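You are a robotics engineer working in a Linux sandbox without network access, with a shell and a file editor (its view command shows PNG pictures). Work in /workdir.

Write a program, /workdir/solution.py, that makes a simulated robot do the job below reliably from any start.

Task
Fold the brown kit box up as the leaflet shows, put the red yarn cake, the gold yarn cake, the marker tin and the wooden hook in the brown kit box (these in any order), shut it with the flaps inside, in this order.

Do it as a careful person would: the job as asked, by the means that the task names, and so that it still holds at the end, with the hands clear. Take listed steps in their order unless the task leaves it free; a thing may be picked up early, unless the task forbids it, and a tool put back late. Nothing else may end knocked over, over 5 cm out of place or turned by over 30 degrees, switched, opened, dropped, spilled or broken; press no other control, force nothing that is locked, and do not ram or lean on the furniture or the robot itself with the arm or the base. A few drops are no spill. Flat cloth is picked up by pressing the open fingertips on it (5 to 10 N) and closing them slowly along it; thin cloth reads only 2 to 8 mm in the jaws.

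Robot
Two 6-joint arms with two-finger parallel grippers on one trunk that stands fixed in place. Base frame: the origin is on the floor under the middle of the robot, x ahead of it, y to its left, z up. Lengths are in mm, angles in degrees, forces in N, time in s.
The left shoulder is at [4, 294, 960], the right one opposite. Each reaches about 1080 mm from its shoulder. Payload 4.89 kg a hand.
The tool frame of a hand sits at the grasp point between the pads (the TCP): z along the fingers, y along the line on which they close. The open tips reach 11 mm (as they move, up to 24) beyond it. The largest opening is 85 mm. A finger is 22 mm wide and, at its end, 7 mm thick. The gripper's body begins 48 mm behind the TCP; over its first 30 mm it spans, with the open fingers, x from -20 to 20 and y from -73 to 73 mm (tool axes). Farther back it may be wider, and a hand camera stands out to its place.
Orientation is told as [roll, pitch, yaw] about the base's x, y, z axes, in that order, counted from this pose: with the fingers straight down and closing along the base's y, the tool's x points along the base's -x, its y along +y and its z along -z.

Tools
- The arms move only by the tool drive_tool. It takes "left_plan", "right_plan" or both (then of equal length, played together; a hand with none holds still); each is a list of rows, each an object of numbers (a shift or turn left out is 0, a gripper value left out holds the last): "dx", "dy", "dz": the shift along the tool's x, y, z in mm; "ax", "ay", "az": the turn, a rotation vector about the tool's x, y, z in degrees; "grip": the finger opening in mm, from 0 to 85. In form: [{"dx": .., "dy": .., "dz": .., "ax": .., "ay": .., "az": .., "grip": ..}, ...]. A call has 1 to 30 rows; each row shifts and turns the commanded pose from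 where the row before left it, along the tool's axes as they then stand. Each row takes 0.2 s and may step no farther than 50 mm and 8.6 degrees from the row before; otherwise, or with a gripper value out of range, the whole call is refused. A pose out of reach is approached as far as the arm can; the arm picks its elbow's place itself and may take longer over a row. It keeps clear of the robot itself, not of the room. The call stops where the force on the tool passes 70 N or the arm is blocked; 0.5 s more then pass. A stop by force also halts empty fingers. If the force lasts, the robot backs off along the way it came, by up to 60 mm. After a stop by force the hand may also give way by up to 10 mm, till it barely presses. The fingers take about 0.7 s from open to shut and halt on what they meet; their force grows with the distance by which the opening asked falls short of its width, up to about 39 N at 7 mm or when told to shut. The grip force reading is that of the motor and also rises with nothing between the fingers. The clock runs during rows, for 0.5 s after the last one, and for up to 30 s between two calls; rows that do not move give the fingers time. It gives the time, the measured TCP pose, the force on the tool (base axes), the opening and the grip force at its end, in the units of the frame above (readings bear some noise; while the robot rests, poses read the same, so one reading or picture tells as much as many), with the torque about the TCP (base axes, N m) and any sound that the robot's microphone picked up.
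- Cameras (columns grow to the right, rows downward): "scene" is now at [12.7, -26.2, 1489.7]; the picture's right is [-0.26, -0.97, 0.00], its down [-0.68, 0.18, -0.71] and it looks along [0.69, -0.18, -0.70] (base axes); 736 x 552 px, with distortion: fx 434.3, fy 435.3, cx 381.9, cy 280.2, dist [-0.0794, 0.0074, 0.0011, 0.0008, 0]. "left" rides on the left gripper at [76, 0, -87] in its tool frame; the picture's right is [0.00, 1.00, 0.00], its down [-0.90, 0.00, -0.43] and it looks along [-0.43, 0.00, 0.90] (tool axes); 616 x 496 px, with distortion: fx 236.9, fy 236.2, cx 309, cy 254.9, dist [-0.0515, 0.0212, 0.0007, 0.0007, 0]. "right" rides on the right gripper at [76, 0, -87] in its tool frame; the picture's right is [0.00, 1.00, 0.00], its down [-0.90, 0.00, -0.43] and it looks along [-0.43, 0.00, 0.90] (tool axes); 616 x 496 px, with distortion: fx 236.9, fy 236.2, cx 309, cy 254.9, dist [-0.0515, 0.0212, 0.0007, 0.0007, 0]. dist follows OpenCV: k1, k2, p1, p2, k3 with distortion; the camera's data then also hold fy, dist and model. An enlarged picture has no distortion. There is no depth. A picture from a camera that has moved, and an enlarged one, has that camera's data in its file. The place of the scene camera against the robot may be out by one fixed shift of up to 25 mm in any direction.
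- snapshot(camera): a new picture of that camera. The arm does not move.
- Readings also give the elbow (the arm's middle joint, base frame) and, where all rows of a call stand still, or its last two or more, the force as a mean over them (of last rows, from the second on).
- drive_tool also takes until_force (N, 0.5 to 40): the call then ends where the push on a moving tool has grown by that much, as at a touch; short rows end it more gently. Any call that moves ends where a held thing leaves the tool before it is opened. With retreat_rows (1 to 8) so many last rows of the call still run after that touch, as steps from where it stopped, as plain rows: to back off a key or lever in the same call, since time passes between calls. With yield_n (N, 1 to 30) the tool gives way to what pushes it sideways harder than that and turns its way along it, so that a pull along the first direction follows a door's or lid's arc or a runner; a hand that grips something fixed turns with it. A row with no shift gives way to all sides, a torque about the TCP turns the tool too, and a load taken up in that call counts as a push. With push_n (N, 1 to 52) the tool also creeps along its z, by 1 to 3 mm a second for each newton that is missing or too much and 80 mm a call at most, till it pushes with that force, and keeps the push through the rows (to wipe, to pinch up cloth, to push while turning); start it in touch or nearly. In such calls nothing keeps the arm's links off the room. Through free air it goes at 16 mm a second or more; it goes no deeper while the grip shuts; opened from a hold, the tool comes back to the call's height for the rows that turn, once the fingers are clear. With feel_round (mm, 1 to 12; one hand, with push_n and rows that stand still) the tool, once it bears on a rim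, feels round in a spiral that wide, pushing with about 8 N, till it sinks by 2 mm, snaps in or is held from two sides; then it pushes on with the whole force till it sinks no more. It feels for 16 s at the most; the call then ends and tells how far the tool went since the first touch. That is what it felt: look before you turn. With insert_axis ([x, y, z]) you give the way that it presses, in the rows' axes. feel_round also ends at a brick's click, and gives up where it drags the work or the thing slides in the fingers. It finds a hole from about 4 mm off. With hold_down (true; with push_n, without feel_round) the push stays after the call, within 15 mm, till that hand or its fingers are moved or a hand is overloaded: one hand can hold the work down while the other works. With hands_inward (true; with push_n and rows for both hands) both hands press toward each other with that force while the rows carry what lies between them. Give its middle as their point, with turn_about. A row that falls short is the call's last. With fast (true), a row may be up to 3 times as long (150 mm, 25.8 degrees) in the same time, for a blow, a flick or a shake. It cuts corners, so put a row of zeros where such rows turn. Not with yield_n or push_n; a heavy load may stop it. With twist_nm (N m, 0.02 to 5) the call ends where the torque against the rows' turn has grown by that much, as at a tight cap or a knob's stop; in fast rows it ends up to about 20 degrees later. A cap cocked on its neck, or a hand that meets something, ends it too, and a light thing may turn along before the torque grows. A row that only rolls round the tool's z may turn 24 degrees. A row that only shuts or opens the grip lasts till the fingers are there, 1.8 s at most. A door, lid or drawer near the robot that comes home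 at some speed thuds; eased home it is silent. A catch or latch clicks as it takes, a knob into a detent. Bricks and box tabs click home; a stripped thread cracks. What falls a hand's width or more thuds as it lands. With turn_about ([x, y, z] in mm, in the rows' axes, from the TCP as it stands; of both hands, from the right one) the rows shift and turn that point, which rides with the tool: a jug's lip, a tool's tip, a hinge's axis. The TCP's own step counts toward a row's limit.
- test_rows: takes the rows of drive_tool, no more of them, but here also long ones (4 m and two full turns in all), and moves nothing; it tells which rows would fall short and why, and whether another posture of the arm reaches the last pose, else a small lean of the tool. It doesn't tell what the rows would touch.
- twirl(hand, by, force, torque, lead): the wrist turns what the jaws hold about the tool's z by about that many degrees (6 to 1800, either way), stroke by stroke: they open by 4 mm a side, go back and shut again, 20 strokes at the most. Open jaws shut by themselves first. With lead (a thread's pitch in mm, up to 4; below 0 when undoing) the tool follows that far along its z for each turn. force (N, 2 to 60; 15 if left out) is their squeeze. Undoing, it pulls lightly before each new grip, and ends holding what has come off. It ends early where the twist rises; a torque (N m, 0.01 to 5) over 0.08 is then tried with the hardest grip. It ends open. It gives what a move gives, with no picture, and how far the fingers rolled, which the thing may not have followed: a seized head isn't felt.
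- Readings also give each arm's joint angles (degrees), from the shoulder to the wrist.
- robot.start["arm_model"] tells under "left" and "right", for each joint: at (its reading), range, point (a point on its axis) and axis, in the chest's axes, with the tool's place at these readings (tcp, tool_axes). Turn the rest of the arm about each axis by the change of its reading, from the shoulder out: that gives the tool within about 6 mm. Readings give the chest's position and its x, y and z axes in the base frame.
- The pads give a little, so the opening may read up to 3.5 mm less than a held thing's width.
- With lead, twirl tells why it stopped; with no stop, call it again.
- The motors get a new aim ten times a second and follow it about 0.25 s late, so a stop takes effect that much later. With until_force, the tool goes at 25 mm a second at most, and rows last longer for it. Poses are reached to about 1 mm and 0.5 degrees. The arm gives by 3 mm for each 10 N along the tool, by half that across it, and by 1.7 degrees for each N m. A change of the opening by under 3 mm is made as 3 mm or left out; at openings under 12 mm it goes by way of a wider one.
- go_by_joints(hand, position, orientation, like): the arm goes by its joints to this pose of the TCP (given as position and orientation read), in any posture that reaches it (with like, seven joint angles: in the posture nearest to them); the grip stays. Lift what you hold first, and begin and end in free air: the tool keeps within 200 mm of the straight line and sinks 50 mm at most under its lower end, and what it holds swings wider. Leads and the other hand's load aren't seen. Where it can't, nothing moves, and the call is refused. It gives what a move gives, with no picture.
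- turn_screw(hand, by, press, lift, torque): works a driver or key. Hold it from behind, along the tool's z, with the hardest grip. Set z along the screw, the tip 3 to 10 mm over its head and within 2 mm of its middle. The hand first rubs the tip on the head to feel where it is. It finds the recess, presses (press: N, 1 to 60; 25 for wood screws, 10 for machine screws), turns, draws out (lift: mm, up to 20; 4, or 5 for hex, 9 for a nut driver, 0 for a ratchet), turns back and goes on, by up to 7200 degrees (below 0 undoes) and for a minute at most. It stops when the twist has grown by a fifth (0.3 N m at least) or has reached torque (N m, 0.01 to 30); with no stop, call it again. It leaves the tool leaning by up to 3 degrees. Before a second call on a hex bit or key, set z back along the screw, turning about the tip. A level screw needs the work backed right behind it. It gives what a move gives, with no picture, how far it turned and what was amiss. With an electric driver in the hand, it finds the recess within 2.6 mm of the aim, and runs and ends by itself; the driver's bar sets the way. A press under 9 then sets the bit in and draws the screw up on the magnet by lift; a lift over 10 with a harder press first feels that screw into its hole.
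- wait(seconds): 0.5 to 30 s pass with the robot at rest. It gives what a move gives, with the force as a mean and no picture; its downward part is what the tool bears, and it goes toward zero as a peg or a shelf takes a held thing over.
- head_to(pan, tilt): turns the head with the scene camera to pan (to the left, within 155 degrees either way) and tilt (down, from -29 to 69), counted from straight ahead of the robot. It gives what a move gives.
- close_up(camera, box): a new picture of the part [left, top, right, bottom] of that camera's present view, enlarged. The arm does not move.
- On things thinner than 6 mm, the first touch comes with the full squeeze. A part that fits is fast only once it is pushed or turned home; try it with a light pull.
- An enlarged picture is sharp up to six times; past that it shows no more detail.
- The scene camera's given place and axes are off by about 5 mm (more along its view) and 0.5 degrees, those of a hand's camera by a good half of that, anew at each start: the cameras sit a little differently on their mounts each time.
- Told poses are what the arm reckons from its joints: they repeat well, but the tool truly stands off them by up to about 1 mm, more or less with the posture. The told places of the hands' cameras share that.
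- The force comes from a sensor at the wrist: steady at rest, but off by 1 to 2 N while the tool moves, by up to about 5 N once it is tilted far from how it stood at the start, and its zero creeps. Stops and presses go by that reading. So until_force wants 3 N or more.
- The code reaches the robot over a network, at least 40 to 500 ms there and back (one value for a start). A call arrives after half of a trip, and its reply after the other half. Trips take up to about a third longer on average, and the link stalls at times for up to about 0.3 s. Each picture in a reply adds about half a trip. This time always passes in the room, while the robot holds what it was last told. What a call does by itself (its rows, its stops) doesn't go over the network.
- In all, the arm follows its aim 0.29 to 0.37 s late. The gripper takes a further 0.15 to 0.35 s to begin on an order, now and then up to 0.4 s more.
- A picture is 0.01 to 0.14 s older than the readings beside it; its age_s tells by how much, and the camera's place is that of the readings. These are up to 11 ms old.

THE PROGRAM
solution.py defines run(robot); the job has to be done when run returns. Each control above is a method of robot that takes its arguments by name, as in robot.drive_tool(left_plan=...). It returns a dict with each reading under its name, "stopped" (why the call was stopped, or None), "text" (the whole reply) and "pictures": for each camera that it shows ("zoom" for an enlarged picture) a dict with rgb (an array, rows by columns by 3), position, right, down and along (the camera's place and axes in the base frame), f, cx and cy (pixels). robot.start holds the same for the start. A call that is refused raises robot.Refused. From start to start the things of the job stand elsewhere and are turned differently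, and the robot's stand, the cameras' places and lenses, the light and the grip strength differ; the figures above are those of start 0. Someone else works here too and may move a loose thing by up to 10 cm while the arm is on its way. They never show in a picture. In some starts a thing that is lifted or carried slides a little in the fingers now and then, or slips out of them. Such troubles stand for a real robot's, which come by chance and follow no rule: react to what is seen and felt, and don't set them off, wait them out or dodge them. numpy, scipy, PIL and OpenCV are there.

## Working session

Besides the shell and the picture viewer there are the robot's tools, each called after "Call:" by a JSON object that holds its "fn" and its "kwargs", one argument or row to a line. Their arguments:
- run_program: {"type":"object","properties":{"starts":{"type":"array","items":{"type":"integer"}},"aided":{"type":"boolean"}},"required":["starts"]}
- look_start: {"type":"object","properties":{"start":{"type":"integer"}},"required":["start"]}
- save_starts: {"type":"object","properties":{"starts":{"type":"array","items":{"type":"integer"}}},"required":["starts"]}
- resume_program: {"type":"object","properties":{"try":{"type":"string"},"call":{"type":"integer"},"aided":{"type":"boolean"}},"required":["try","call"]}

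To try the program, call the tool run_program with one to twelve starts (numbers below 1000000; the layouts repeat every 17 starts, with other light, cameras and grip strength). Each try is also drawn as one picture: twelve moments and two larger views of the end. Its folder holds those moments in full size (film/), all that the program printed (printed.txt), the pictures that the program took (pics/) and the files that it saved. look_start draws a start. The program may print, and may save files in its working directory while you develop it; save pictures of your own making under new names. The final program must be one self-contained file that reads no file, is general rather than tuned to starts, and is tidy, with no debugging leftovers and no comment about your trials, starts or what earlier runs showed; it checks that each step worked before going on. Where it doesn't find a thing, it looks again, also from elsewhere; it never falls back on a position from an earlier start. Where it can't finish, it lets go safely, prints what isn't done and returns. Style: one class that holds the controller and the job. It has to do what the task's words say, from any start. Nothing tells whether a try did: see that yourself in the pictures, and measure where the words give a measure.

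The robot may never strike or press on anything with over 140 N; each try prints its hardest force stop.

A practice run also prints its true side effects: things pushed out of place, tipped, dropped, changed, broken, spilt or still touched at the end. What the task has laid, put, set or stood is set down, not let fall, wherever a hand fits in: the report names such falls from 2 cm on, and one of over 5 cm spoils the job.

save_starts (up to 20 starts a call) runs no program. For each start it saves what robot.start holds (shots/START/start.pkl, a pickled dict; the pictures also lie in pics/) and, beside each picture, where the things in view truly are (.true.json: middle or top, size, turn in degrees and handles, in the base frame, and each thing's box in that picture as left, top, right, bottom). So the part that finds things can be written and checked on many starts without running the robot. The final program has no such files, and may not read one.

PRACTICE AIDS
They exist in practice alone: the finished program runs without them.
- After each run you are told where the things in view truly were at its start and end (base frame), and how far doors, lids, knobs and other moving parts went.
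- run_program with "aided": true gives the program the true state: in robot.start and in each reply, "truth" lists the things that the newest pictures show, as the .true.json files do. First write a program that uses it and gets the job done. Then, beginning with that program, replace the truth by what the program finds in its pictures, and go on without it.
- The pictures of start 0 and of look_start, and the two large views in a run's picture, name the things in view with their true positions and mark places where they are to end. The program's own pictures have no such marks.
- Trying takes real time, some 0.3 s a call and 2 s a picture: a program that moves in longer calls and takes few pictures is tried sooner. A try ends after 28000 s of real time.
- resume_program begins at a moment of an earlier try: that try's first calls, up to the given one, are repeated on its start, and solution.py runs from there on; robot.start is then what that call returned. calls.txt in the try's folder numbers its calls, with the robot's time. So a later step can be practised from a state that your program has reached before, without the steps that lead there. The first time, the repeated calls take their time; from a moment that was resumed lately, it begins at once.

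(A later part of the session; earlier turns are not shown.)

View /workdir/pics/sheet.png

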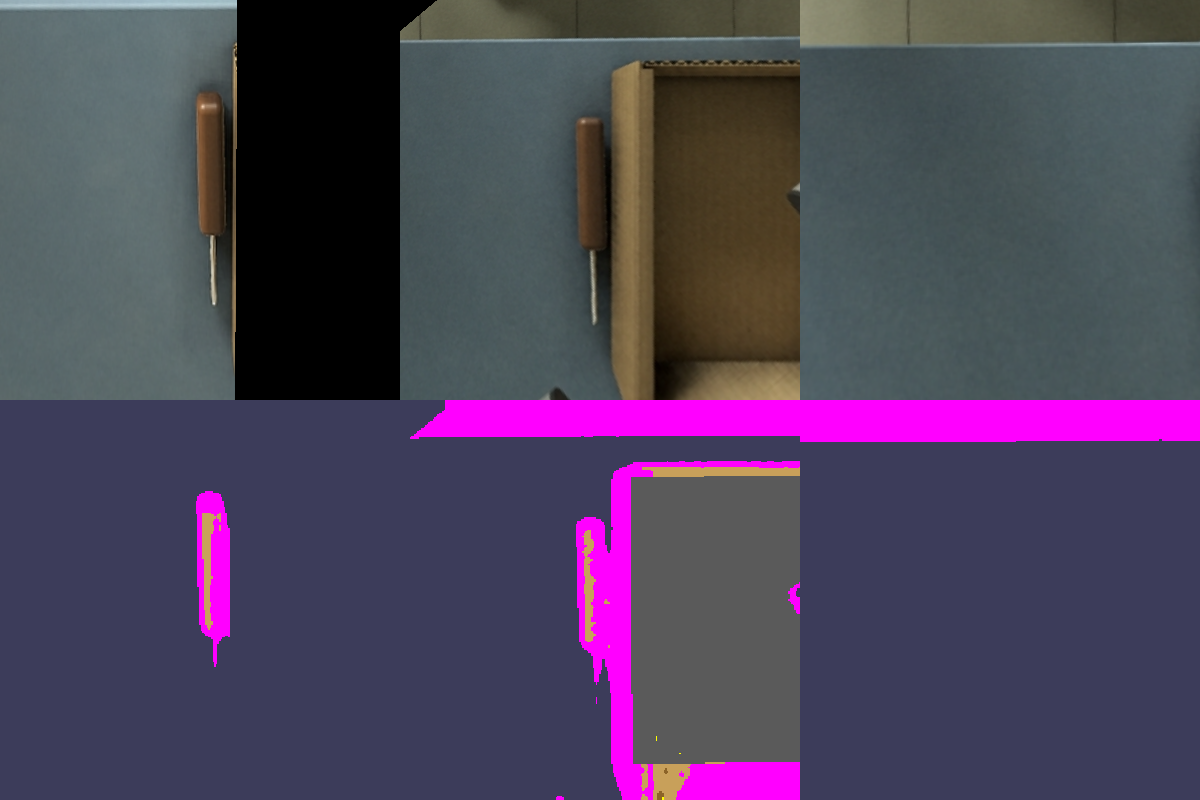

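```bash
cd /workdir && wc -l src/* && cat src/a_head.py src/b_motion.py
```

```text
  130 src/a_head.py
  151 src/b_motion.py
  210 src/c_vision.py
  329 src/d_fold.py
  204 src/e_pack.py
   48 src/f_shut.py
   54 src/z_job.py
 1126 total
"""Folds the kit box, packs the crochet kit into it and shuts it.

Lengths are in mm, angles in degrees and forces in N. Most poses are given in the box frame: its
origin is on the table under the middle of the box's floor, u runs across the blank away from the
robot, v runs along the blank towards the lid, and z is up.
"""
import math
from collections import namedtuple
from contextlib import suppress
from functools import partial

import cv2
import numpy as np
from scipy.spatial.transform import Rotation

HANDS = ('left', 'right')
U, V, Z = np.eye(3)
SIDES = {'near': -1, 'far': 1}
CARD = 3.0
WALL = 54.0
TABLE_THICKNESS = 32.0
PAD_WIDTH, PAD_DEPTH = 22.0, 6.5
GIVE = 0.4
RESTING = {'left': (400, 480, 1000), 'right': (330, -560, 1000)}
RIGHT_ARM_BASE, UPRIGHT_REACH = (60, -420), 870

# tint: log(red/green) and log(blue/green), less the table's. length: of the part that is gripped.
# hold: the fingertips' height over its foot. slot, yaw: where it goes in the box, and how the hand stands.
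Item = namedtuple('Item', 'tint length width height hold slot yaw')
ITEMS = {
    'wooden hook': Item((0.40, -0.31), 85, 16, 16, 2.5, (0, 42), 0),
    'marker tin': Item((-0.65, -0.10), 42, 42, 19, 4, (0, -24), 90),
    'red yarn cake': Item((1.82, 0.19), 47, 47, 32, 12, (-52, -14), 0),
    'gold yarn cake': Item((0.29, -0.76), 47, 47, 32, 12, (52, -14), 0),
}
HOOK_SHANK = 52
# foot: the point under a thing's middle. grasp: under where it is gripped. heading: None if it is round.
Sighting = namedtuple('Sighting', 'view foot grasp heading')
OTHER_TINTS = {'table': (0, 0), 'card': (0.46, -0.60), 'shaded card': (0.58, -0.85)}

# The angles at which the creases come to rest.
FRONT_RAISED = {'front wall': 38}
FRONT_SPRUNG = {'front wall': 52, 'wall top': 40, 'inner wall': 65}
FRONT_LOCKED = {'front wall': 90, 'wall top': 90, 'inner wall': 90, 'near side': 90, 'far side': 90}
LID_RAISED = {'back wall': 43, 'lid': 4}
LID_SHUT = {'back wall': 88, 'lid': 92, 'flap': 88}
LID_AJAR = [{'back wall': back, 'lid': lid, 'flap': flap}
            for back, lid, flap in ((87, 86, 85), (84, 80, 75), (70, 68, 62), (53, 57, 62), (53, 35, 62))]
TRIES = 6


def vec(*values):
    return np.array(values, float)


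def turn(axis, degrees):
    return Rotation.from_rotvec(np.asarray(axis, float) * math.radians(degrees)).as_matrix()


def cos_sin(degrees):
    return math.cos(math.radians(degrees)), math.sin(math.radians(degrees))


def attitude(yaw=0, lean=0, towards=V):
    """Tool axes with the fingers down, rolled by yaw, and the wrist leant towards a direction."""
    return turn(np.cross(Z, towards), lean) @ turn(Z, yaw) @ np.diag([-1.0, 1.0, -1.0])


def fingertip(opening=0, x=0, y=0):
    """A point level with the fingertips, in the tool frame."""
    return vec(x, y, np.interp(opening, (0, 20, 40, 60, 85), (24, 23.5, 21.5, 18, 11)))


def blank_panels():
    """name: (parent, a point of the crease, the way out from it, convex outline), lying flat."""
    def band(start, end, start_half, end_half):
        return [(-start_half, start), (start_half, start), (end_half, end), (-end_half, end)]

    def mirrored(outline, su, sv=1):
        return [(su * u, sv * v) for u, v in outline]

    side = [(96.5, -75), (148, -75), (148, 75), (96.5, 75)]
    ear = [(99, 75), (146.5, 75), (146.5, 113), (137, 133), (99, 133)]
    tab = [(34, -184.2), (70, -184.2), (68, -187.3), (36, -187.3)]
    wing = [(92, 134), (101, 136), (109, 141.5), (119, 152), (128, 166), (136.5, 182),
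            (136.5, 249), (92, 265)]
    panels = {
        'floor': (None, (0, 0), V, band(-76.5, 76.5, 96.5, 96.5)),
        'front wall': ('floor', (0, -76.5), -V, band(-76.5, -127.5, 97, 97)),
        'wall top': ('front wall', (0, -127.5), -V, band(-127.5, -134.5, 94.5, 94.5)),
        'inner wall': ('wall top', (0, -134.5), -V, band(-134.5, -184.2, 94.5, 92)),
        'back wall': ('floor', (0, 76.5), V, band(76.5, 127.5, 97, 97)),
        'lid': ('back wall', (0, 127.5), V, band(127.5, 270.5, 92.5, 92.5)),
        'flap': ('lid', (0, 270.5), V, band(270.5, 314, 88, 77)),
    }
    for name, su in SIDES.items():
        panels[f'{name} side'] = ('floor', (su * 96.5, 0), su * U, mirrored(side, su))
        panels[f'{name} wing'] = ('lid', (su * 92, 215), su * U, mirrored(wing, su))
        panels[f'{name} tab'] = ('inner wall', (0, -184.2), -V, mirrored(tab, su))
        for end, sv in (('front', -1), ('back', 1)):
            panels[f'{name} {end} ear'] = (f'{name} side', (0, sv * 73.3), sv * V,
                                           mirrored(ear, su, sv))
    return panels


PANELS = blank_panels()


class Setback(Exception):
    """A step could not be done."""


class KitPacker:
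    def __init__(self, robot):
        self.robot = robot
        self.reading = robot.start
        self.aim = {hand: self.measured(hand) for hand in HANDS}
        self.opening = {hand: self.width(hand) for hand in HANDS}
        self.pinning = set()
        self.place = np.zeros(3)
        self.folds = {}
        self.guesses = []
        self.table_z = 740.0
        self.table_corner = None
        self.camera_fix = {camera: np.zeros(6) for camera in ('scene',) + HANDS}
        self.table_tint = {camera: np.zeros(2) for camera in self.camera_fix}
        self.overview = None
        self.sounds = ''
        self.holding = False

    # ---------------------------------------------------------------- arms

    def call(self, control, **arguments):
        reply = getattr(self.robot, control)(**arguments)
        if 'left_position' in reply:
            self.reading = reply
        self.sounds += str(reply.get('heard') or '')
        return reply

    def measured(self, hand):
        tilt = Rotation.from_euler('xyz', self.reading[f'{hand}_orientation'], degrees=True)
        return vec(*self.reading[f'{hand}_position']), tilt.as_matrix() @ attitude()

    def width(self, hand):
        return float(np.clip(self.reading[f'{hand}_grip_width'], 0, 85))

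    def force(self, hand):
        """The force on a tool, in the box frame."""
        return vec(*self.reading[f'{hand}_contact_force']) @ self.frame

    def steady_force(self, hand, seconds):
        self.call('wait', seconds=seconds)
        return self.force(hand)

    def where(self, hand, point):
        """Where a point of the tool is, in the box frame."""
        position, axes = self.measured(hand)
        return self.to_box(position + axes @ point)

    def pose(self, at, axes, point=None, opening=0):
        """The TCP pose that puts a point of the tool (else its tip) at a point of the box frame."""
        axes = self.frame @ axes
        return self.to_base(at) - axes @ (fingertip(opening) if point is None else point), axes, opening

    def shifted(self, hand, shift):
        position, axes = self.aim[hand]
        return position + self.frame @ shift, axes, self.opening[hand]

    def plan(self, ways, step, swing):
        """Cuts the hands' ways into equally many poses that are no more than a row apart."""
        poses, last = {hand: [] for hand in ways}, dict(self.aim)
        for goals in zip(*ways.values()):
            legs = {hand: (goal[0] - last[hand][0], Rotation.from_matrix(last[hand][1].T @ goal[1]).as_rotvec(True))
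                    for hand, goal in zip(ways, goals)}
            count = math.ceil(max(max(np.linalg.norm(shift) / step, np.linalg.norm(spin) / swing, 0.5)
                                  for shift, spin in legs.values()) - 1e-6)
            for hand, goal in zip(ways, goals):
                (position, axes), (shift, spin) = last[hand][:2], legs[hand]
                poses[hand] += [(position + shift * k / count, axes @ turn(spin, k / count), goal[2])
                                for k in range(1, count + 1)]
                last[hand] = goal
        return poses

    def rows(self, hand, poses):
        rows = []
        for position, axes, opening in poses:
            last_position, last_axes = self.aim[hand]
            spin = Rotation.from_matrix(last_axes.T @ axes).as_rotvec(True)
            row = dict(zip(('dx', 'dy', 'dz', 'ax', 'ay', 'az'),
                           map(float, (*(position - last_position) @ last_axes, *spin))))
            if opening != self.opening[hand]:
                row['grip'] = float(opening)
            self.aim[hand], self.opening[hand] = (position, axes), opening
            rows.append(row)
        return rows

    def drive(self, ways, step=30, swing=7, **options):
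        """Moves the hands through their poses together. Returns why it stopped early, if it did."""
        self.pinning -= set(ways)
        poses = self.plan(ways, step, swing)
        for first in range(0, len(next(iter(poses.values()))), 30):
            openings = dict(self.opening)
            plans = {f'{hand}_plan': self.rows(hand, poses[hand][first:first + 30]) for hand in ways}
            stopped = self.call('drive_tool', **plans, **options)['stopped']
            if stopped:
                self.aim.update({hand: self.measured(hand) for hand in HANDS if hand not in self.pinning})
                self.opening.update({hand: self.width(hand) for hand in ways if self.opening[hand] != openings[hand]})
                if 'as much as was asked' in stopped:
                    return 'touch'
                if 'left the tool' in stopped:
                    return 'slip'
                raise Setback(f'an arm was stopped ({stopped})')
            if 'push_n' in options:
                for hand in ways:
                    position, axes = self.measured(hand)
                    self.aim[hand] = position - GIVE * self.frame @ self.force(hand), axes
        return None

    def move(self, hand, *poses, **options):
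        return self.drive({hand: poses}, **options)

    def follow(self, hand, *poses, **options):
        """Goes through poses while the box is between some fingers. That counts as a grip, and the
        robot halts whenever one of them comes off the card; such halts mean nothing here."""
        for pose in poses:
            for _ in range(4):
                if self.move(hand, pose, **options) != 'slip':
                    break

    def grip(self, hand, opening):
        self.move(hand, *[(*self.aim[hand], opening)] * 2)

    def push(self, hand, way, force, shifts, **options):
        """Keeps pushing along a direction of the box frame while the hand makes the shifts."""
        axis = (self.frame @ way) @ self.aim[hand][1]
        poses = [self.shifted(hand, shift) for shift in np.cumsum(shifts, 0)]
        self.move(hand, *poses, push_n=force, insert_axis=[float(x) for x in axis], **options)

    def settle(self, hand, pose):
        """Goes to a pose in free air and takes out what the arm misses it by."""
        self.move(hand, pose, pose)
        self.aim[hand] = self.measured(hand)
        if np.linalg.norm(self.aim[hand][0] - pose[0]) > 12:
            raise Setback(f'the {hand} arm cannot reach a pose')
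        self.move(hand, pose)

    def over(self, hand, pose, height):
        """The way to above a pose, with the TCP at least so high over the table."""
        start = (*self.aim[hand], self.opening[hand])
        way = [(position + Z * max(self.table_z + height - position[2], 0), axes, opening)
               for position, axes, opening in (start, pose)]
        if start[1][:, 0] @ pose[1][:, 0] < -0.4:
            way.insert(1, ((way[0][0] + way[1][0]) / 2, self.frame @ attitude(), pose[2]))
        return way

    def approach(self, hand, pose, height=115):
        self.move(hand, *self.over(hand, pose, height))
        self.settle(hand, pose)

    def rest(self, *hands):
        """Takes hands out of the way and out of the scene camera's view."""
        for hand in hands:
            if np.linalg.norm(self.aim[hand][0] - RESTING[hand]) > 20:
                self.move(hand, *self.over(hand, (vec(*RESTING[hand]), attitude(), 0), 170), step=45, swing=8)
                self.aim[hand] = self.measured(hand)

    def touch_down(self, hand, at, axes, point=None, opening=0, doubt=7):
        """Lowers a point of the tool onto a surface expected at a point. Returns its true height."""
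        self.approach(hand, self.pose(at + doubt * Z, axes, point, opening))
        if self.move(hand, self.pose(at - doubt * Z, axes, point, opening), step=2.5, until_force=3) != 'touch':
            raise Setback('a finger found nothing to touch')
        return self.where(hand, fingertip(opening) if point is None else point)[2]

    def pin(self, hand, at, axes, force, point):
        """Holds the card down on the table until this hand is moved again."""
        height = self.touch_down(hand, at, axes, point)
        against_sag = -U * force / 36
        self.push(hand, -Z, force, [0 * U] * 3 + [against_sag] * 3 + [0 * U], hold_down=True)
        if self.where(hand, point)[2] < height - 10:
            raise Setback('a finger slid off the box')
        self.pinning.add(hand)
```

```bash
cd /workdir && cat src/c_vision.py src/e_pack.py
```

```text
    # ---------------------------------------------------------------- cameras

    def picture(self, camera, box=None):
        if box is None:
            return self.as_view(camera, self.call('snapshot', camera=camera)['pictures'][camera])
        return self.as_view(camera, self.call('close_up', camera=camera, box=box)['pictures']['zoom'])

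    @staticmethod
    def as_view(camera, shot):
        """A picture as log colour ratios, which shade hardly changes, with its camera's data."""
        logs = np.log(cv2.GaussianBlur(shot['rgb'].astype(np.float32), (0, 0), 0.7) + 4)
        return {'camera': camera, 'light': logs[..., 1].copy(), 'tints': logs[..., ::2] - logs[..., 1:2],
                'warmth': logs[..., 0] - logs[..., 2],
                'position': np.asarray(shot['position'], float),
                'axes': np.column_stack([shot['right'], shot['down'], shot['along']]),
                'focal': vec(shot['f'], shot.get('fy', shot['f'])),
                'centre': vec(shot['cx'], shot['cy']), 'dist': shot.get('dist', np.zeros(5))}

    def close_up(self, points, margin):
        """The scene camera's enlarged view of some points of the base frame."""
        rows, columns = self.overview['warmth'].shape
        size = vec(columns, rows)
        seen = self.pixels(self.overview, self.rays(self.overview, points))
        low, high = seen.min(0) - margin, seen.max(0) + margin
        half = size / 2 * np.clip(((high - low) / size).max(), 1 / 6, 1)
        middle = np.clip((low + high) / 2, half, size - half)
        return self.picture('scene', [round(x) for x in (*(middle - half), *(middle + half))])

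    def camera_pose(self, view):
        fix = self.camera_fix[view['camera']]
        return view['position'] + view['axes'] @ fix[:3], view['axes'] @ turn(fix[3:], 1)

    def rays(self, view, points):
        position, axes = self.camera_pose(view)
        local = (points - position) @ axes
        return local[..., :2] / np.maximum(local[..., 2:], 1)

    @staticmethod
    def pixels(view, rays):
        k1, k2, p1, p2 = view['dist'][:4]
        a, b = rays[..., 0], rays[..., 1]
        r2 = a * a + b * b
        radial = 1 + k1 * r2 + k2 * r2 * r2
        bent = np.stack([a * radial + 2 * p1 * a * b + p2 * (r2 + 2 * a * a),
                         b * radial + p1 * (r2 + 2 * b * b) + 2 * p2 * a * b], -1)
        return view['centre'] + view['focal'] * bent

    def sample(self, view, layer, rays):
        """Values of a picture's layer along a grid of rays; NaN outside the picture."""
        at = self.pixels(view, rays).astype(np.float32)
        return cv2.remap(view[layer], at, None, cv2.INTER_LINEAR, borderValue=(np.nan,) * 3)

    def plan_view(self, view, layer, low, high, pitch, height=0.0):
        """The picture laid on a level plane, rows along x and columns along y, and its points."""
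        x, y = np.meshgrid(*(np.arange(a, b, pitch) for a, b in zip(low, high)), indexing='ij')
        points = np.stack([x, y, np.full_like(x, self.table_z + height, float)], -1)
        return self.sample(view, layer, self.rays(view, points)), points

    # ---------------------------------------------------------------- the box in the pictures

    @property
    def frame(self):
        return turn(Z, self.place[2])

    def to_base(self, points):
        return np.asarray(points, float) @ self.frame.T + vec(*self.place[:2], self.table_z)

    def to_box(self, points):
        return (points - vec(*self.place[:2], self.table_z)) @ self.frame

    def shape(self, **changed):
        """The corners of each panel in the box frame, folded as the box is believed to be."""
        folds = {**self.folds, **changed}
        placed, corners = {None: (np.eye(3), np.zeros(3))}, {}
        for name, (parent, crease, out, outline) in PANELS.items():
            pivot = vec(*crease, CARD / 2)
            fold = turn(np.cross(out, Z), folds.get(name, 0))
            axes, shift = placed[parent]
            placed[name] = axes @ fold, axes @ (pivot - fold @ pivot) + shift
            flat = np.array([(u, v, z) for z in (0, CARD) for u, v in outline])
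            corners[name] = flat @ placed[name][0].T + placed[name][1]
        return corners

    def outline(self, view):
        """Points along the box's silhouette, with their outward normals in the picture."""
        hulls, points, normals = [], [], []
        for corners in self.shape().values():
            rays = self.rays(view, self.to_base(corners))
            order = cv2.convexHull(rays.astype(np.float32), returnPoints=False).ravel()
            along = rays[np.roll(order, -1)] - rays[order]
            out = along[:, ::-1] * (1, -1) / np.linalg.norm(along, axis=1, keepdims=True)
            hulls.append((out, (out * rays[order]).sum(1)))
            for a, b, normal in zip(corners[order], corners[np.roll(order, -1)], out):
                count = int(np.linalg.norm(b - a) / 4)
                points += [a + (b - a) * k / count for k in range(1, count)]
                normals += [normal] * max(count - 1, 0)
        points, normals = np.array(points), np.array(normals)
        world = self.to_base(points)
        depths = np.linalg.norm(world - view['position'], axis=1)
        rays = self.rays(view, world)
        clear = np.ones(len(points), bool)
        for gap in (0.2, 4):
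            beside = rays + normals * (gap / depths)[:, None]
            for out, level in hulls:
                clear &= (beside @ out.T > level).any(1)
        return points[clear], normals[clear], depths[clear]

    def find_edges(self, view, reach):
        """Where the card ends, near each point of the silhouette, and what share of them was found."""
        points, normals, depths = self.outline(view)
        rays = self.rays(view, self.to_base(points))
        pixel = 1 / view['focal'][0]
        half = math.ceil(2 * reach / depths.min() / pixel) + 5
        offsets = np.arange(-half, half + 1) * pixel / 2
        profiles = self.sample(view, 'warmth', rays[:, None] + offsets[:, None] * normals[:, None])
        weights = vec(1, 2, 2, 1, 0, -1, -2, -2, -1) / 6
        drops = np.nan_to_num(np.lib.stride_tricks.sliding_window_view(profiles, 9, 1) @ weights)
        best = drops.argmax(1)
        rows = np.arange(len(best))
        before, peak, after = (drops[rows, np.clip(best + k, 0, drops.shape[1] - 1)] for k in (-1, 0, 1))
        found = (peak > 0.09) & (peak > before) & (peak > after)
        shift = offsets[best + 4] + (after - before) / np.maximum(2 * peak - before - after, 1e-6) * pixel / 4
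        levels = (rays * normals).sum(1) + shift
        return points[found], normals[found], depths[found], levels[found], len(points)

    def fit(self, views, reaches, cameras=()):
        """Shifts the box, and the named cameras, until its silhouette lies on the edges in the
        views. Returns the share of the silhouette that then agrees with them."""
        spreads = [np.repeat((15, 0.5) if name == 'scene' else (3, 0.3), 3) for name in cameras]
        stiffness = np.concatenate([np.zeros(3)] + [1 / spread ** 2 for spread in spreads])
        values = np.concatenate([self.place] + [self.camera_fix[name] for name in cameras])

        def misfit(trial):
            self.place = trial[:3].copy()
            for k, name in enumerate(cameras):
                self.camera_fix[name] = trial[3 + 6 * k:9 + 6 * k].copy()
            return np.concatenate([((self.rays(view, self.to_base(points)) * normals).sum(1) - levels) * depths
                                   for view, (points, normals, depths, levels, _) in zip(views, edges)])

        for reach in reaches:
            edges = [self.find_edges(view, reach) for view in views]
            slopes = np.column_stack([(misfit(values + step) - misfit(values - step)) / 0.02
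                                      for step in 0.01 * np.eye(len(values))])
            for scale in (reach, reach / 2, reach / 4, reach / 6, reach / 6):
                errors = misfit(values)
                weighted = slopes.T / (1 + (errors / scale) ** 2) ** 2
                values = values - np.linalg.solve(weighted @ slopes + np.diag(stiffness + 1e-3),
                                                  weighted @ errors + stiffness * values)
            errors = misfit(values)
        return (np.abs(errors) < 1.5).sum() / sum(edge[4] for edge in edges)

    def search(self, view, yaws):
        """Puts the box where its silhouette best parts warm card from the cooler table."""
        pitch, half = 5, 75
        warmth, points = self.plan_view(view, 'warmth', (100, -1000), (1500, 850), pitch)
        warmth = np.nan_to_num(warmth, nan=float(np.nanmedian(warmth)))
        eye = self.camera_pose(view)[0] - vec(*self.place[:2], self.table_z)
        shape, best = self.shape(), -np.inf
        for yaw in yaws:
            mask = np.zeros((2 * half + 1,) * 2, np.uint8)
            for corners in shape.values():
                corners = corners @ turn(Z, yaw).T
                cells = (eye + (corners - eye) * eye[2] / (eye[2] - corners[:, 2:]))[:, 1::-1] / pitch + half
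                cv2.fillConvexPoly(mask, cv2.convexHull(np.round(cells).astype(np.int32)), 1)
            inner = mask - cv2.erode(mask, None, iterations=4)
            outer = cv2.dilate(mask, None, iterations=4) - mask
            template = (inner / inner.sum() - outer / outer.sum()).astype(np.float32)
            _, score, _, (column, row) = cv2.minMaxLoc(cv2.matchTemplate(warmth, template, cv2.TM_CCORR))
            if score > best:
                best, self.place = score, vec(*points[row + half, column + half, :2], yaw)

    def box_view(self):
        corners = [panel for guess in [{}] + self.guesses for panel in self.shape(**guess).values()]
        return self.close_up(self.to_base(np.vstack(corners)), 10)

    def locate(self):
        """Measures where the box is now, and sees which of the guessed folds it has, if any.
        Searches the whole table if it is not where it was."""
        self.rest(*(hand for hand in HANDS if hand not in self.pinning and not (hand == 'right' and self.holding)))
        known, expected, fits = self.folds, self.place, []
        for searching in (False, True):
            view = self.picture('scene') if searching else self.box_view()
            for guess in [{}] + self.guesses:
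                self.folds, self.place = {**known, **guess}, expected
                if searching:
                    self.search(view, expected[2] + np.arange(-48, 49, 4))
                    share = self.fit([self.box_view()], (20, 10, 5, 3))
                else:
                    share = self.fit([view], (12, 6, 3))
                fits.append((share, self.folds, self.place))
            share, self.folds, self.place = max(fits, key=lambda fit: fit[0])
            if share > 0.4 and (searching or np.linalg.norm(self.place - expected) < 10):
                self.guesses = []
                return
        self.folds, self.place = known, expected
        raise Setback('the box cannot be seen clearly')

    def find_table_corner(self, view):
        """The x of the table's front edge and the y of its left edge."""
        x, y = self.place[:2]
        warmth, points = self.plan_view(view, 'warmth', (x - 400, y - 500), (x + 250, y + 600), 2)
        blue = cv2.morphologyEx((warmth < np.nanpercentile(warmth, 20) + 0.22).astype(np.uint8),
                                cv2.MORPH_OPEN, np.ones((3, 3)))
        _, labels, stats, _ = cv2.connectedComponentsWithStats(blue)
        table = np.isin(labels, 1 + np.flatnonzero(stats[1:, cv2.CC_STAT_AREA] > 2500))
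        left = np.percentile([points[0, row, 1].max() for row in table if row.any()], 80) + 1
        skirt = np.percentile([points[column, 0, 0].min() for column in table.T if column.any()], 35)
        eye = self.camera_pose(view)[0]
        return vec(skirt + (skirt - eye[0]) * TABLE_THICKNESS / (eye[2] - self.table_z), left)


    # ---------------------------------------------------------------- the things in the pictures

    def inside(self, points):
        """Whether points of the base frame are over the box's floor."""
        return (np.abs(self.to_box(points)[..., :2] - (0, 3)) < (93, 71)).all(-1)

    def colour_map(self, view, low, high, height):
        """A plan of part of the table with the name of the nearest known colour at each point."""
        bare, _ = self.plan_view(view, 'tints', self.table_corner + (20, -950), self.table_corner + (470, -380), 5)
        bare = bare[~np.isnan(bare[..., 0])]
        if len(bare) > 600:
            warmth = bare @ (1, -1)
            self.table_tint[view['camera']] = np.median(bare[warmth <= np.percentile(warmth, 60)], 0)
        tints, points = self.plan_view(view, 'tints', low, high, 1, height)
        tints = np.nan_to_num(cv2.GaussianBlur(tints - self.table_tint[view['camera']], (0, 0), 1.2))
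        known = {**OTHER_TINTS, **{name: item.tint for name, item in ITEMS.items()}}
        nearest = np.argmin([np.linalg.norm(tints - tint, axis=2) for tint in known.values()], 0)
        colours = np.array(list(known))[nearest]
        # On the box's dim floor the hook's handle shows only as a streak that is less green.
        purple = np.clip(128 + 100 * tints.sum(2), 0, 255).astype(np.uint8)
        streak = cv2.subtract(purple, cv2.medianBlur(purple, 55)) > 7
        brown = self.inside(points) & np.isin(colours, ('card', 'shaded card', 'wooden hook'))
        colours[brown] = np.where(streak[brown], 'wooden hook', 'floor')
        return colours, points

    def spot(self, view, name, low, high, near):
        """The middle and the heading of a thing that has this one's colour and size, or None."""
        item = ITEMS[name]
        colours, points = self.colour_map(view, low, high, item.height / 2)
        mask = (colours == name).astype(np.uint8)
        for operation, size in ((cv2.MORPH_CLOSE, item.width // 5), (cv2.MORPH_OPEN, 7)):
            mask = cv2.morphologyEx(mask, operation, cv2.getStructuringElement(cv2.MORPH_ELLIPSE, (size | 1,) * 2))
        found = []
        for contour in cv2.findContours(mask, cv2.RETR_EXTERNAL, cv2.CHAIN_APPROX_NONE)[0]:
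            moments = cv2.moments(cv2.convexHull(contour))
            middle = points[0, 0] + vec(moments['m01'], moments['m10'], 0) / moments['m00']
            sight = middle - view['position']
            smear = item.height * math.hypot(*sight[:2]) / abs(sight[2])
            width, length = sorted(cv2.minAreaRect(contour)[1])
            if (0.7 * item.width - 2 < width < item.width + 10 + smear / 2
                    and 0.75 * item.length < length < item.length + 12 + 1.2 * smear
                    and cv2.contourArea(contour) > 0.65 * width * length):
                heading = math.degrees(math.atan2(2 * moments['mu11'], moments['mu02'] - moments['mu20'])) / 2
                found.append((middle, heading))
        return min(found, key=lambda thing: np.linalg.norm(thing[0][:2] - near), default=None)

    def shank(self, view, middle, heading):
        """The step from the end of the hook's handle to its tip."""
        along, across = turn(Z, heading)[:, :2].T
        strength = {}
        for side in (1, -1):
            reach = side * (ITEMS['wooden hook'].length / 2 + np.arange(8, HOOK_SHANK - 10))
            grid = middle + reach[:, None, None] * along + np.arange(-11, 12)[:, None] * across
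            light = self.sample(view, 'light', self.rays(view, grid))
            ridge = light[:, 4:-4] - (light[:, :-8] + light[:, 8:]) / 2
            strength[side] = np.median(np.abs(np.nan_to_num(ridge)).max(1))
        return max(strength, key=strength.get) * HOOK_SHANK * along

    def look_down(self, name, at, span):
        """Looks for a thing round a point with the right hand's camera. Returns a Sighting or None."""
        self.call('wait', seconds=0.5)
        view, item = self.picture('right'), ITEMS[name]
        found = self.spot(view, name, at[:2] - span, at[:2] + span, at[:2])
        if not found:
            return None
        middle, heading = found
        foot = vec(*middle[:2], self.table_z + CARD * self.inside(middle))
        if item.length == item.width:
            return Sighting(view, foot, foot, None)
        shank = self.shank(view, middle, heading)
        return Sighting(view, foot + shank / 2, foot + shank / 4, heading)

    def look_into_box(self, name):
        self.move('right', *self.over('right', self.pose((0, -10, 125), attitude(), opening=85), 120))
        return self.look_down(name, self.to_base((0, 0, 0)), 100)

    def find_item(self, name):
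        """Where a thing lies. Looks with the scene camera first, then from above."""
        self.rest(*HANDS)
        for depth, width in ((490, 950), (620, 1200)):
            low, high = self.table_corner + (-10, -width), self.table_corner + (depth, -320)
            corners = np.array([(x, y, self.table_z) for x in (low[0], high[0]) for y in (low[1], high[1])])
            found = self.spot(self.close_up(corners, 0), name, low, high, self.place[:2])
            if found:
                return found[0]
        seen = self.look_into_box(name)
        for x, y in ((100, -480), (100, -750), (300, -750), (300, -480), (280, -250)):
            if not seen:
                at = vec(*(self.table_corner + (x, y)), self.table_z + 240)
                self.move('right', *self.over('right', (at, attitude(), 85), 200))
                seen = self.look_down(name, at, 230)
        if not seen:
            raise Setback(f'the {name} was not found')
        return seen.foot

    # ---------------------------------------------------------------- packing

    @staticmethod
    def reaching(at, yaw=None):
        """The right hand's axes over a point; it tips about its closing line to reach far ones."""
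        out = at[:2] - RIGHT_ARM_BASE
        if yaw is None:
            yaw = math.degrees(math.atan2(out[1], out[0]))
        ahead = turn(Z, yaw)[:, 0]
        lean = np.clip((np.linalg.norm(out) - UPRIGHT_REACH) / 4, 0, 32) * (ahead[:2] @ out) / np.linalg.norm(out)
        return attitude(yaw, lean, -ahead)

    def roomiest_yaw(self, item, seen):
        """The yaw at which the open fingers are farthest from whatever lies round a round thing."""
        middle = seen.foot[:2]
        colours, points = self.colour_map(seen.view, middle - 90, middle + 90, item.height / 2)
        others = points[~np.isin(colours, ('table', 'floor')), :2] - middle
        others = others[np.linalg.norm(others, axis=1) > item.width / 2 + 14]
        far = np.linalg.norm(middle - RIGHT_ARM_BASE) > UPRIGHT_REACH

        def room(yaw):
            finger = turn(Z, yaw)[:2, 1] * (item.width / 2 + 20)
            return min(np.linalg.norm(others - side * finger, axis=1).min(initial=28) for side in (1, -1))

        return max(range(-20, 41, 10) if far else range(-75, 91, 15), key=lambda yaw: room(yaw) - abs(yaw) / 50)

    def pick(self, name, near):
        """Takes a thing from near a point, looking at it again until it is right under the fingers.
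        Returns the hand's yaw and the thing's foot in the tool frame."""
        hand, item = 'right', ITEMS[name]
        axes, opening = self.reaching(near), item.width + 22
        self.move(hand, *self.over(hand, (near + item.height / 2 * Z - 125 * axes[:, 2], axes, 85), 120))
        seen = self.look_down(name, near, 150)
        for _ in range(3):
            if not seen:
                break
            yaw = self.roomiest_yaw(item, seen) if seen.heading is None else seen.heading
            axes = self.reaching(seen.grasp, yaw)
            tip = seen.grasp + Z * (item.hold + abs(axes[2, 0]) * PAD_WIDTH / 2) + 4 * axes[:, 2] * (1, 1, 0)
            position = tip - axes @ fingertip(item.width)
            self.settle(hand, (position + (item.height + 28) * Z, axes, opening))
            planned, seen = seen, self.look_down(name, seen.foot, 150)
            if seen and np.linalg.norm(seen.grasp - planned.grasp) < 7:
                if self.move(hand, (position, axes, opening), step=5, until_force=5):
                    raise Setback(f'the fingers met something beside the {name}')
                self.grip(hand, item.width - 7)
                if abs(self.width(hand) - item.width) > 5:
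                    raise Setback(f'the {name} was not between the fingers')
                self.holding = True
                return yaw, (planned.foot - position) @ axes
        raise Setback(f'the {name} was lost from sight')

    def carry(self, name, *poses):
        """Moves the thing in the right hand, making sure after each leg that it is still there."""
        for pose in poses:
            for _ in range(4):
                halted = self.move('right', pose)
                if halted:
                    self.call('wait', seconds=1)
                if self.width('right') < ITEMS[name].width - 5.5:
                    self.holding = False
                    raise Setback(f'the {name} slipped out of the fingers')
                if not halted:
                    break

    def put(self, name, yaw, foot):
        """Carries the thing in the right hand low over the table and sets it down in its slot."""
        hand, item = 'right', ITEMS[name]
        (u, v), picked, opening = item.slot, self.aim[hand][1], self.opening[hand]
        low, high = 44, WALL + 15

        def at(v, height, axes=turn(Z, item.yaw - yaw) @ picked):
            return self.pose((u, v, height), axes, foot, opening)

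        if self.inside(self.aim[hand][0] + picked @ foot):
            self.carry(name, self.shifted(hand, high * Z))
        else:
            self.carry(name, self.shifted(hand, low * Z), at(-230, low, self.frame.T @ picked), at(-190, low))
            self.locate()
            self.carry(name, at(-150, low), at(-125, high))
        self.carry(name, at(v, high))
        if self.move(hand, at(v, CARD - 8), step=5, until_force=3) != 'touch':
            self.carry(name, self.shifted(hand, 0 * Z))
        if self.where(hand, foot)[2] > CARD + 12:
            raise Setback(f'the {name} did not go down to the floor of the box')
        self.let_go()

    def let_go(self):
        """Opens the right hand just enough to free what it has set down, and lifts it clear."""
        self.grip('right', min(self.width('right') + 10, 85))
        self.holding = False
        self.move('right', self.shifted('right', 10 * Z), self.shifted('right', 70 * Z), step=15)

    def set_aside(self):
        """Sets what the right hand holds down on the table, in front of the box."""
        _, v, z = self.where('right', fingertip())
        if v > -150:
            up = (WALL + 30 - z) * Z
            self.move('right', self.shifted('right', up), self.shifted('right', up + (-170 - v) * V))
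        self.move('right', self.shifted('right', -100 * Z), step=5, until_force=3)
        self.let_go()

    def pack(self, name):
        self.put(name, *self.pick(name, self.find_item(name)))
        seen = self.look_into_box(name)
        if seen and (np.linalg.norm(self.to_box(seen.foot)[:2] - ITEMS[name].slot) > 15 or abs(seen.heading or 0) > 15):
            raise Setback(f'the {name} lies askew in the box')
```

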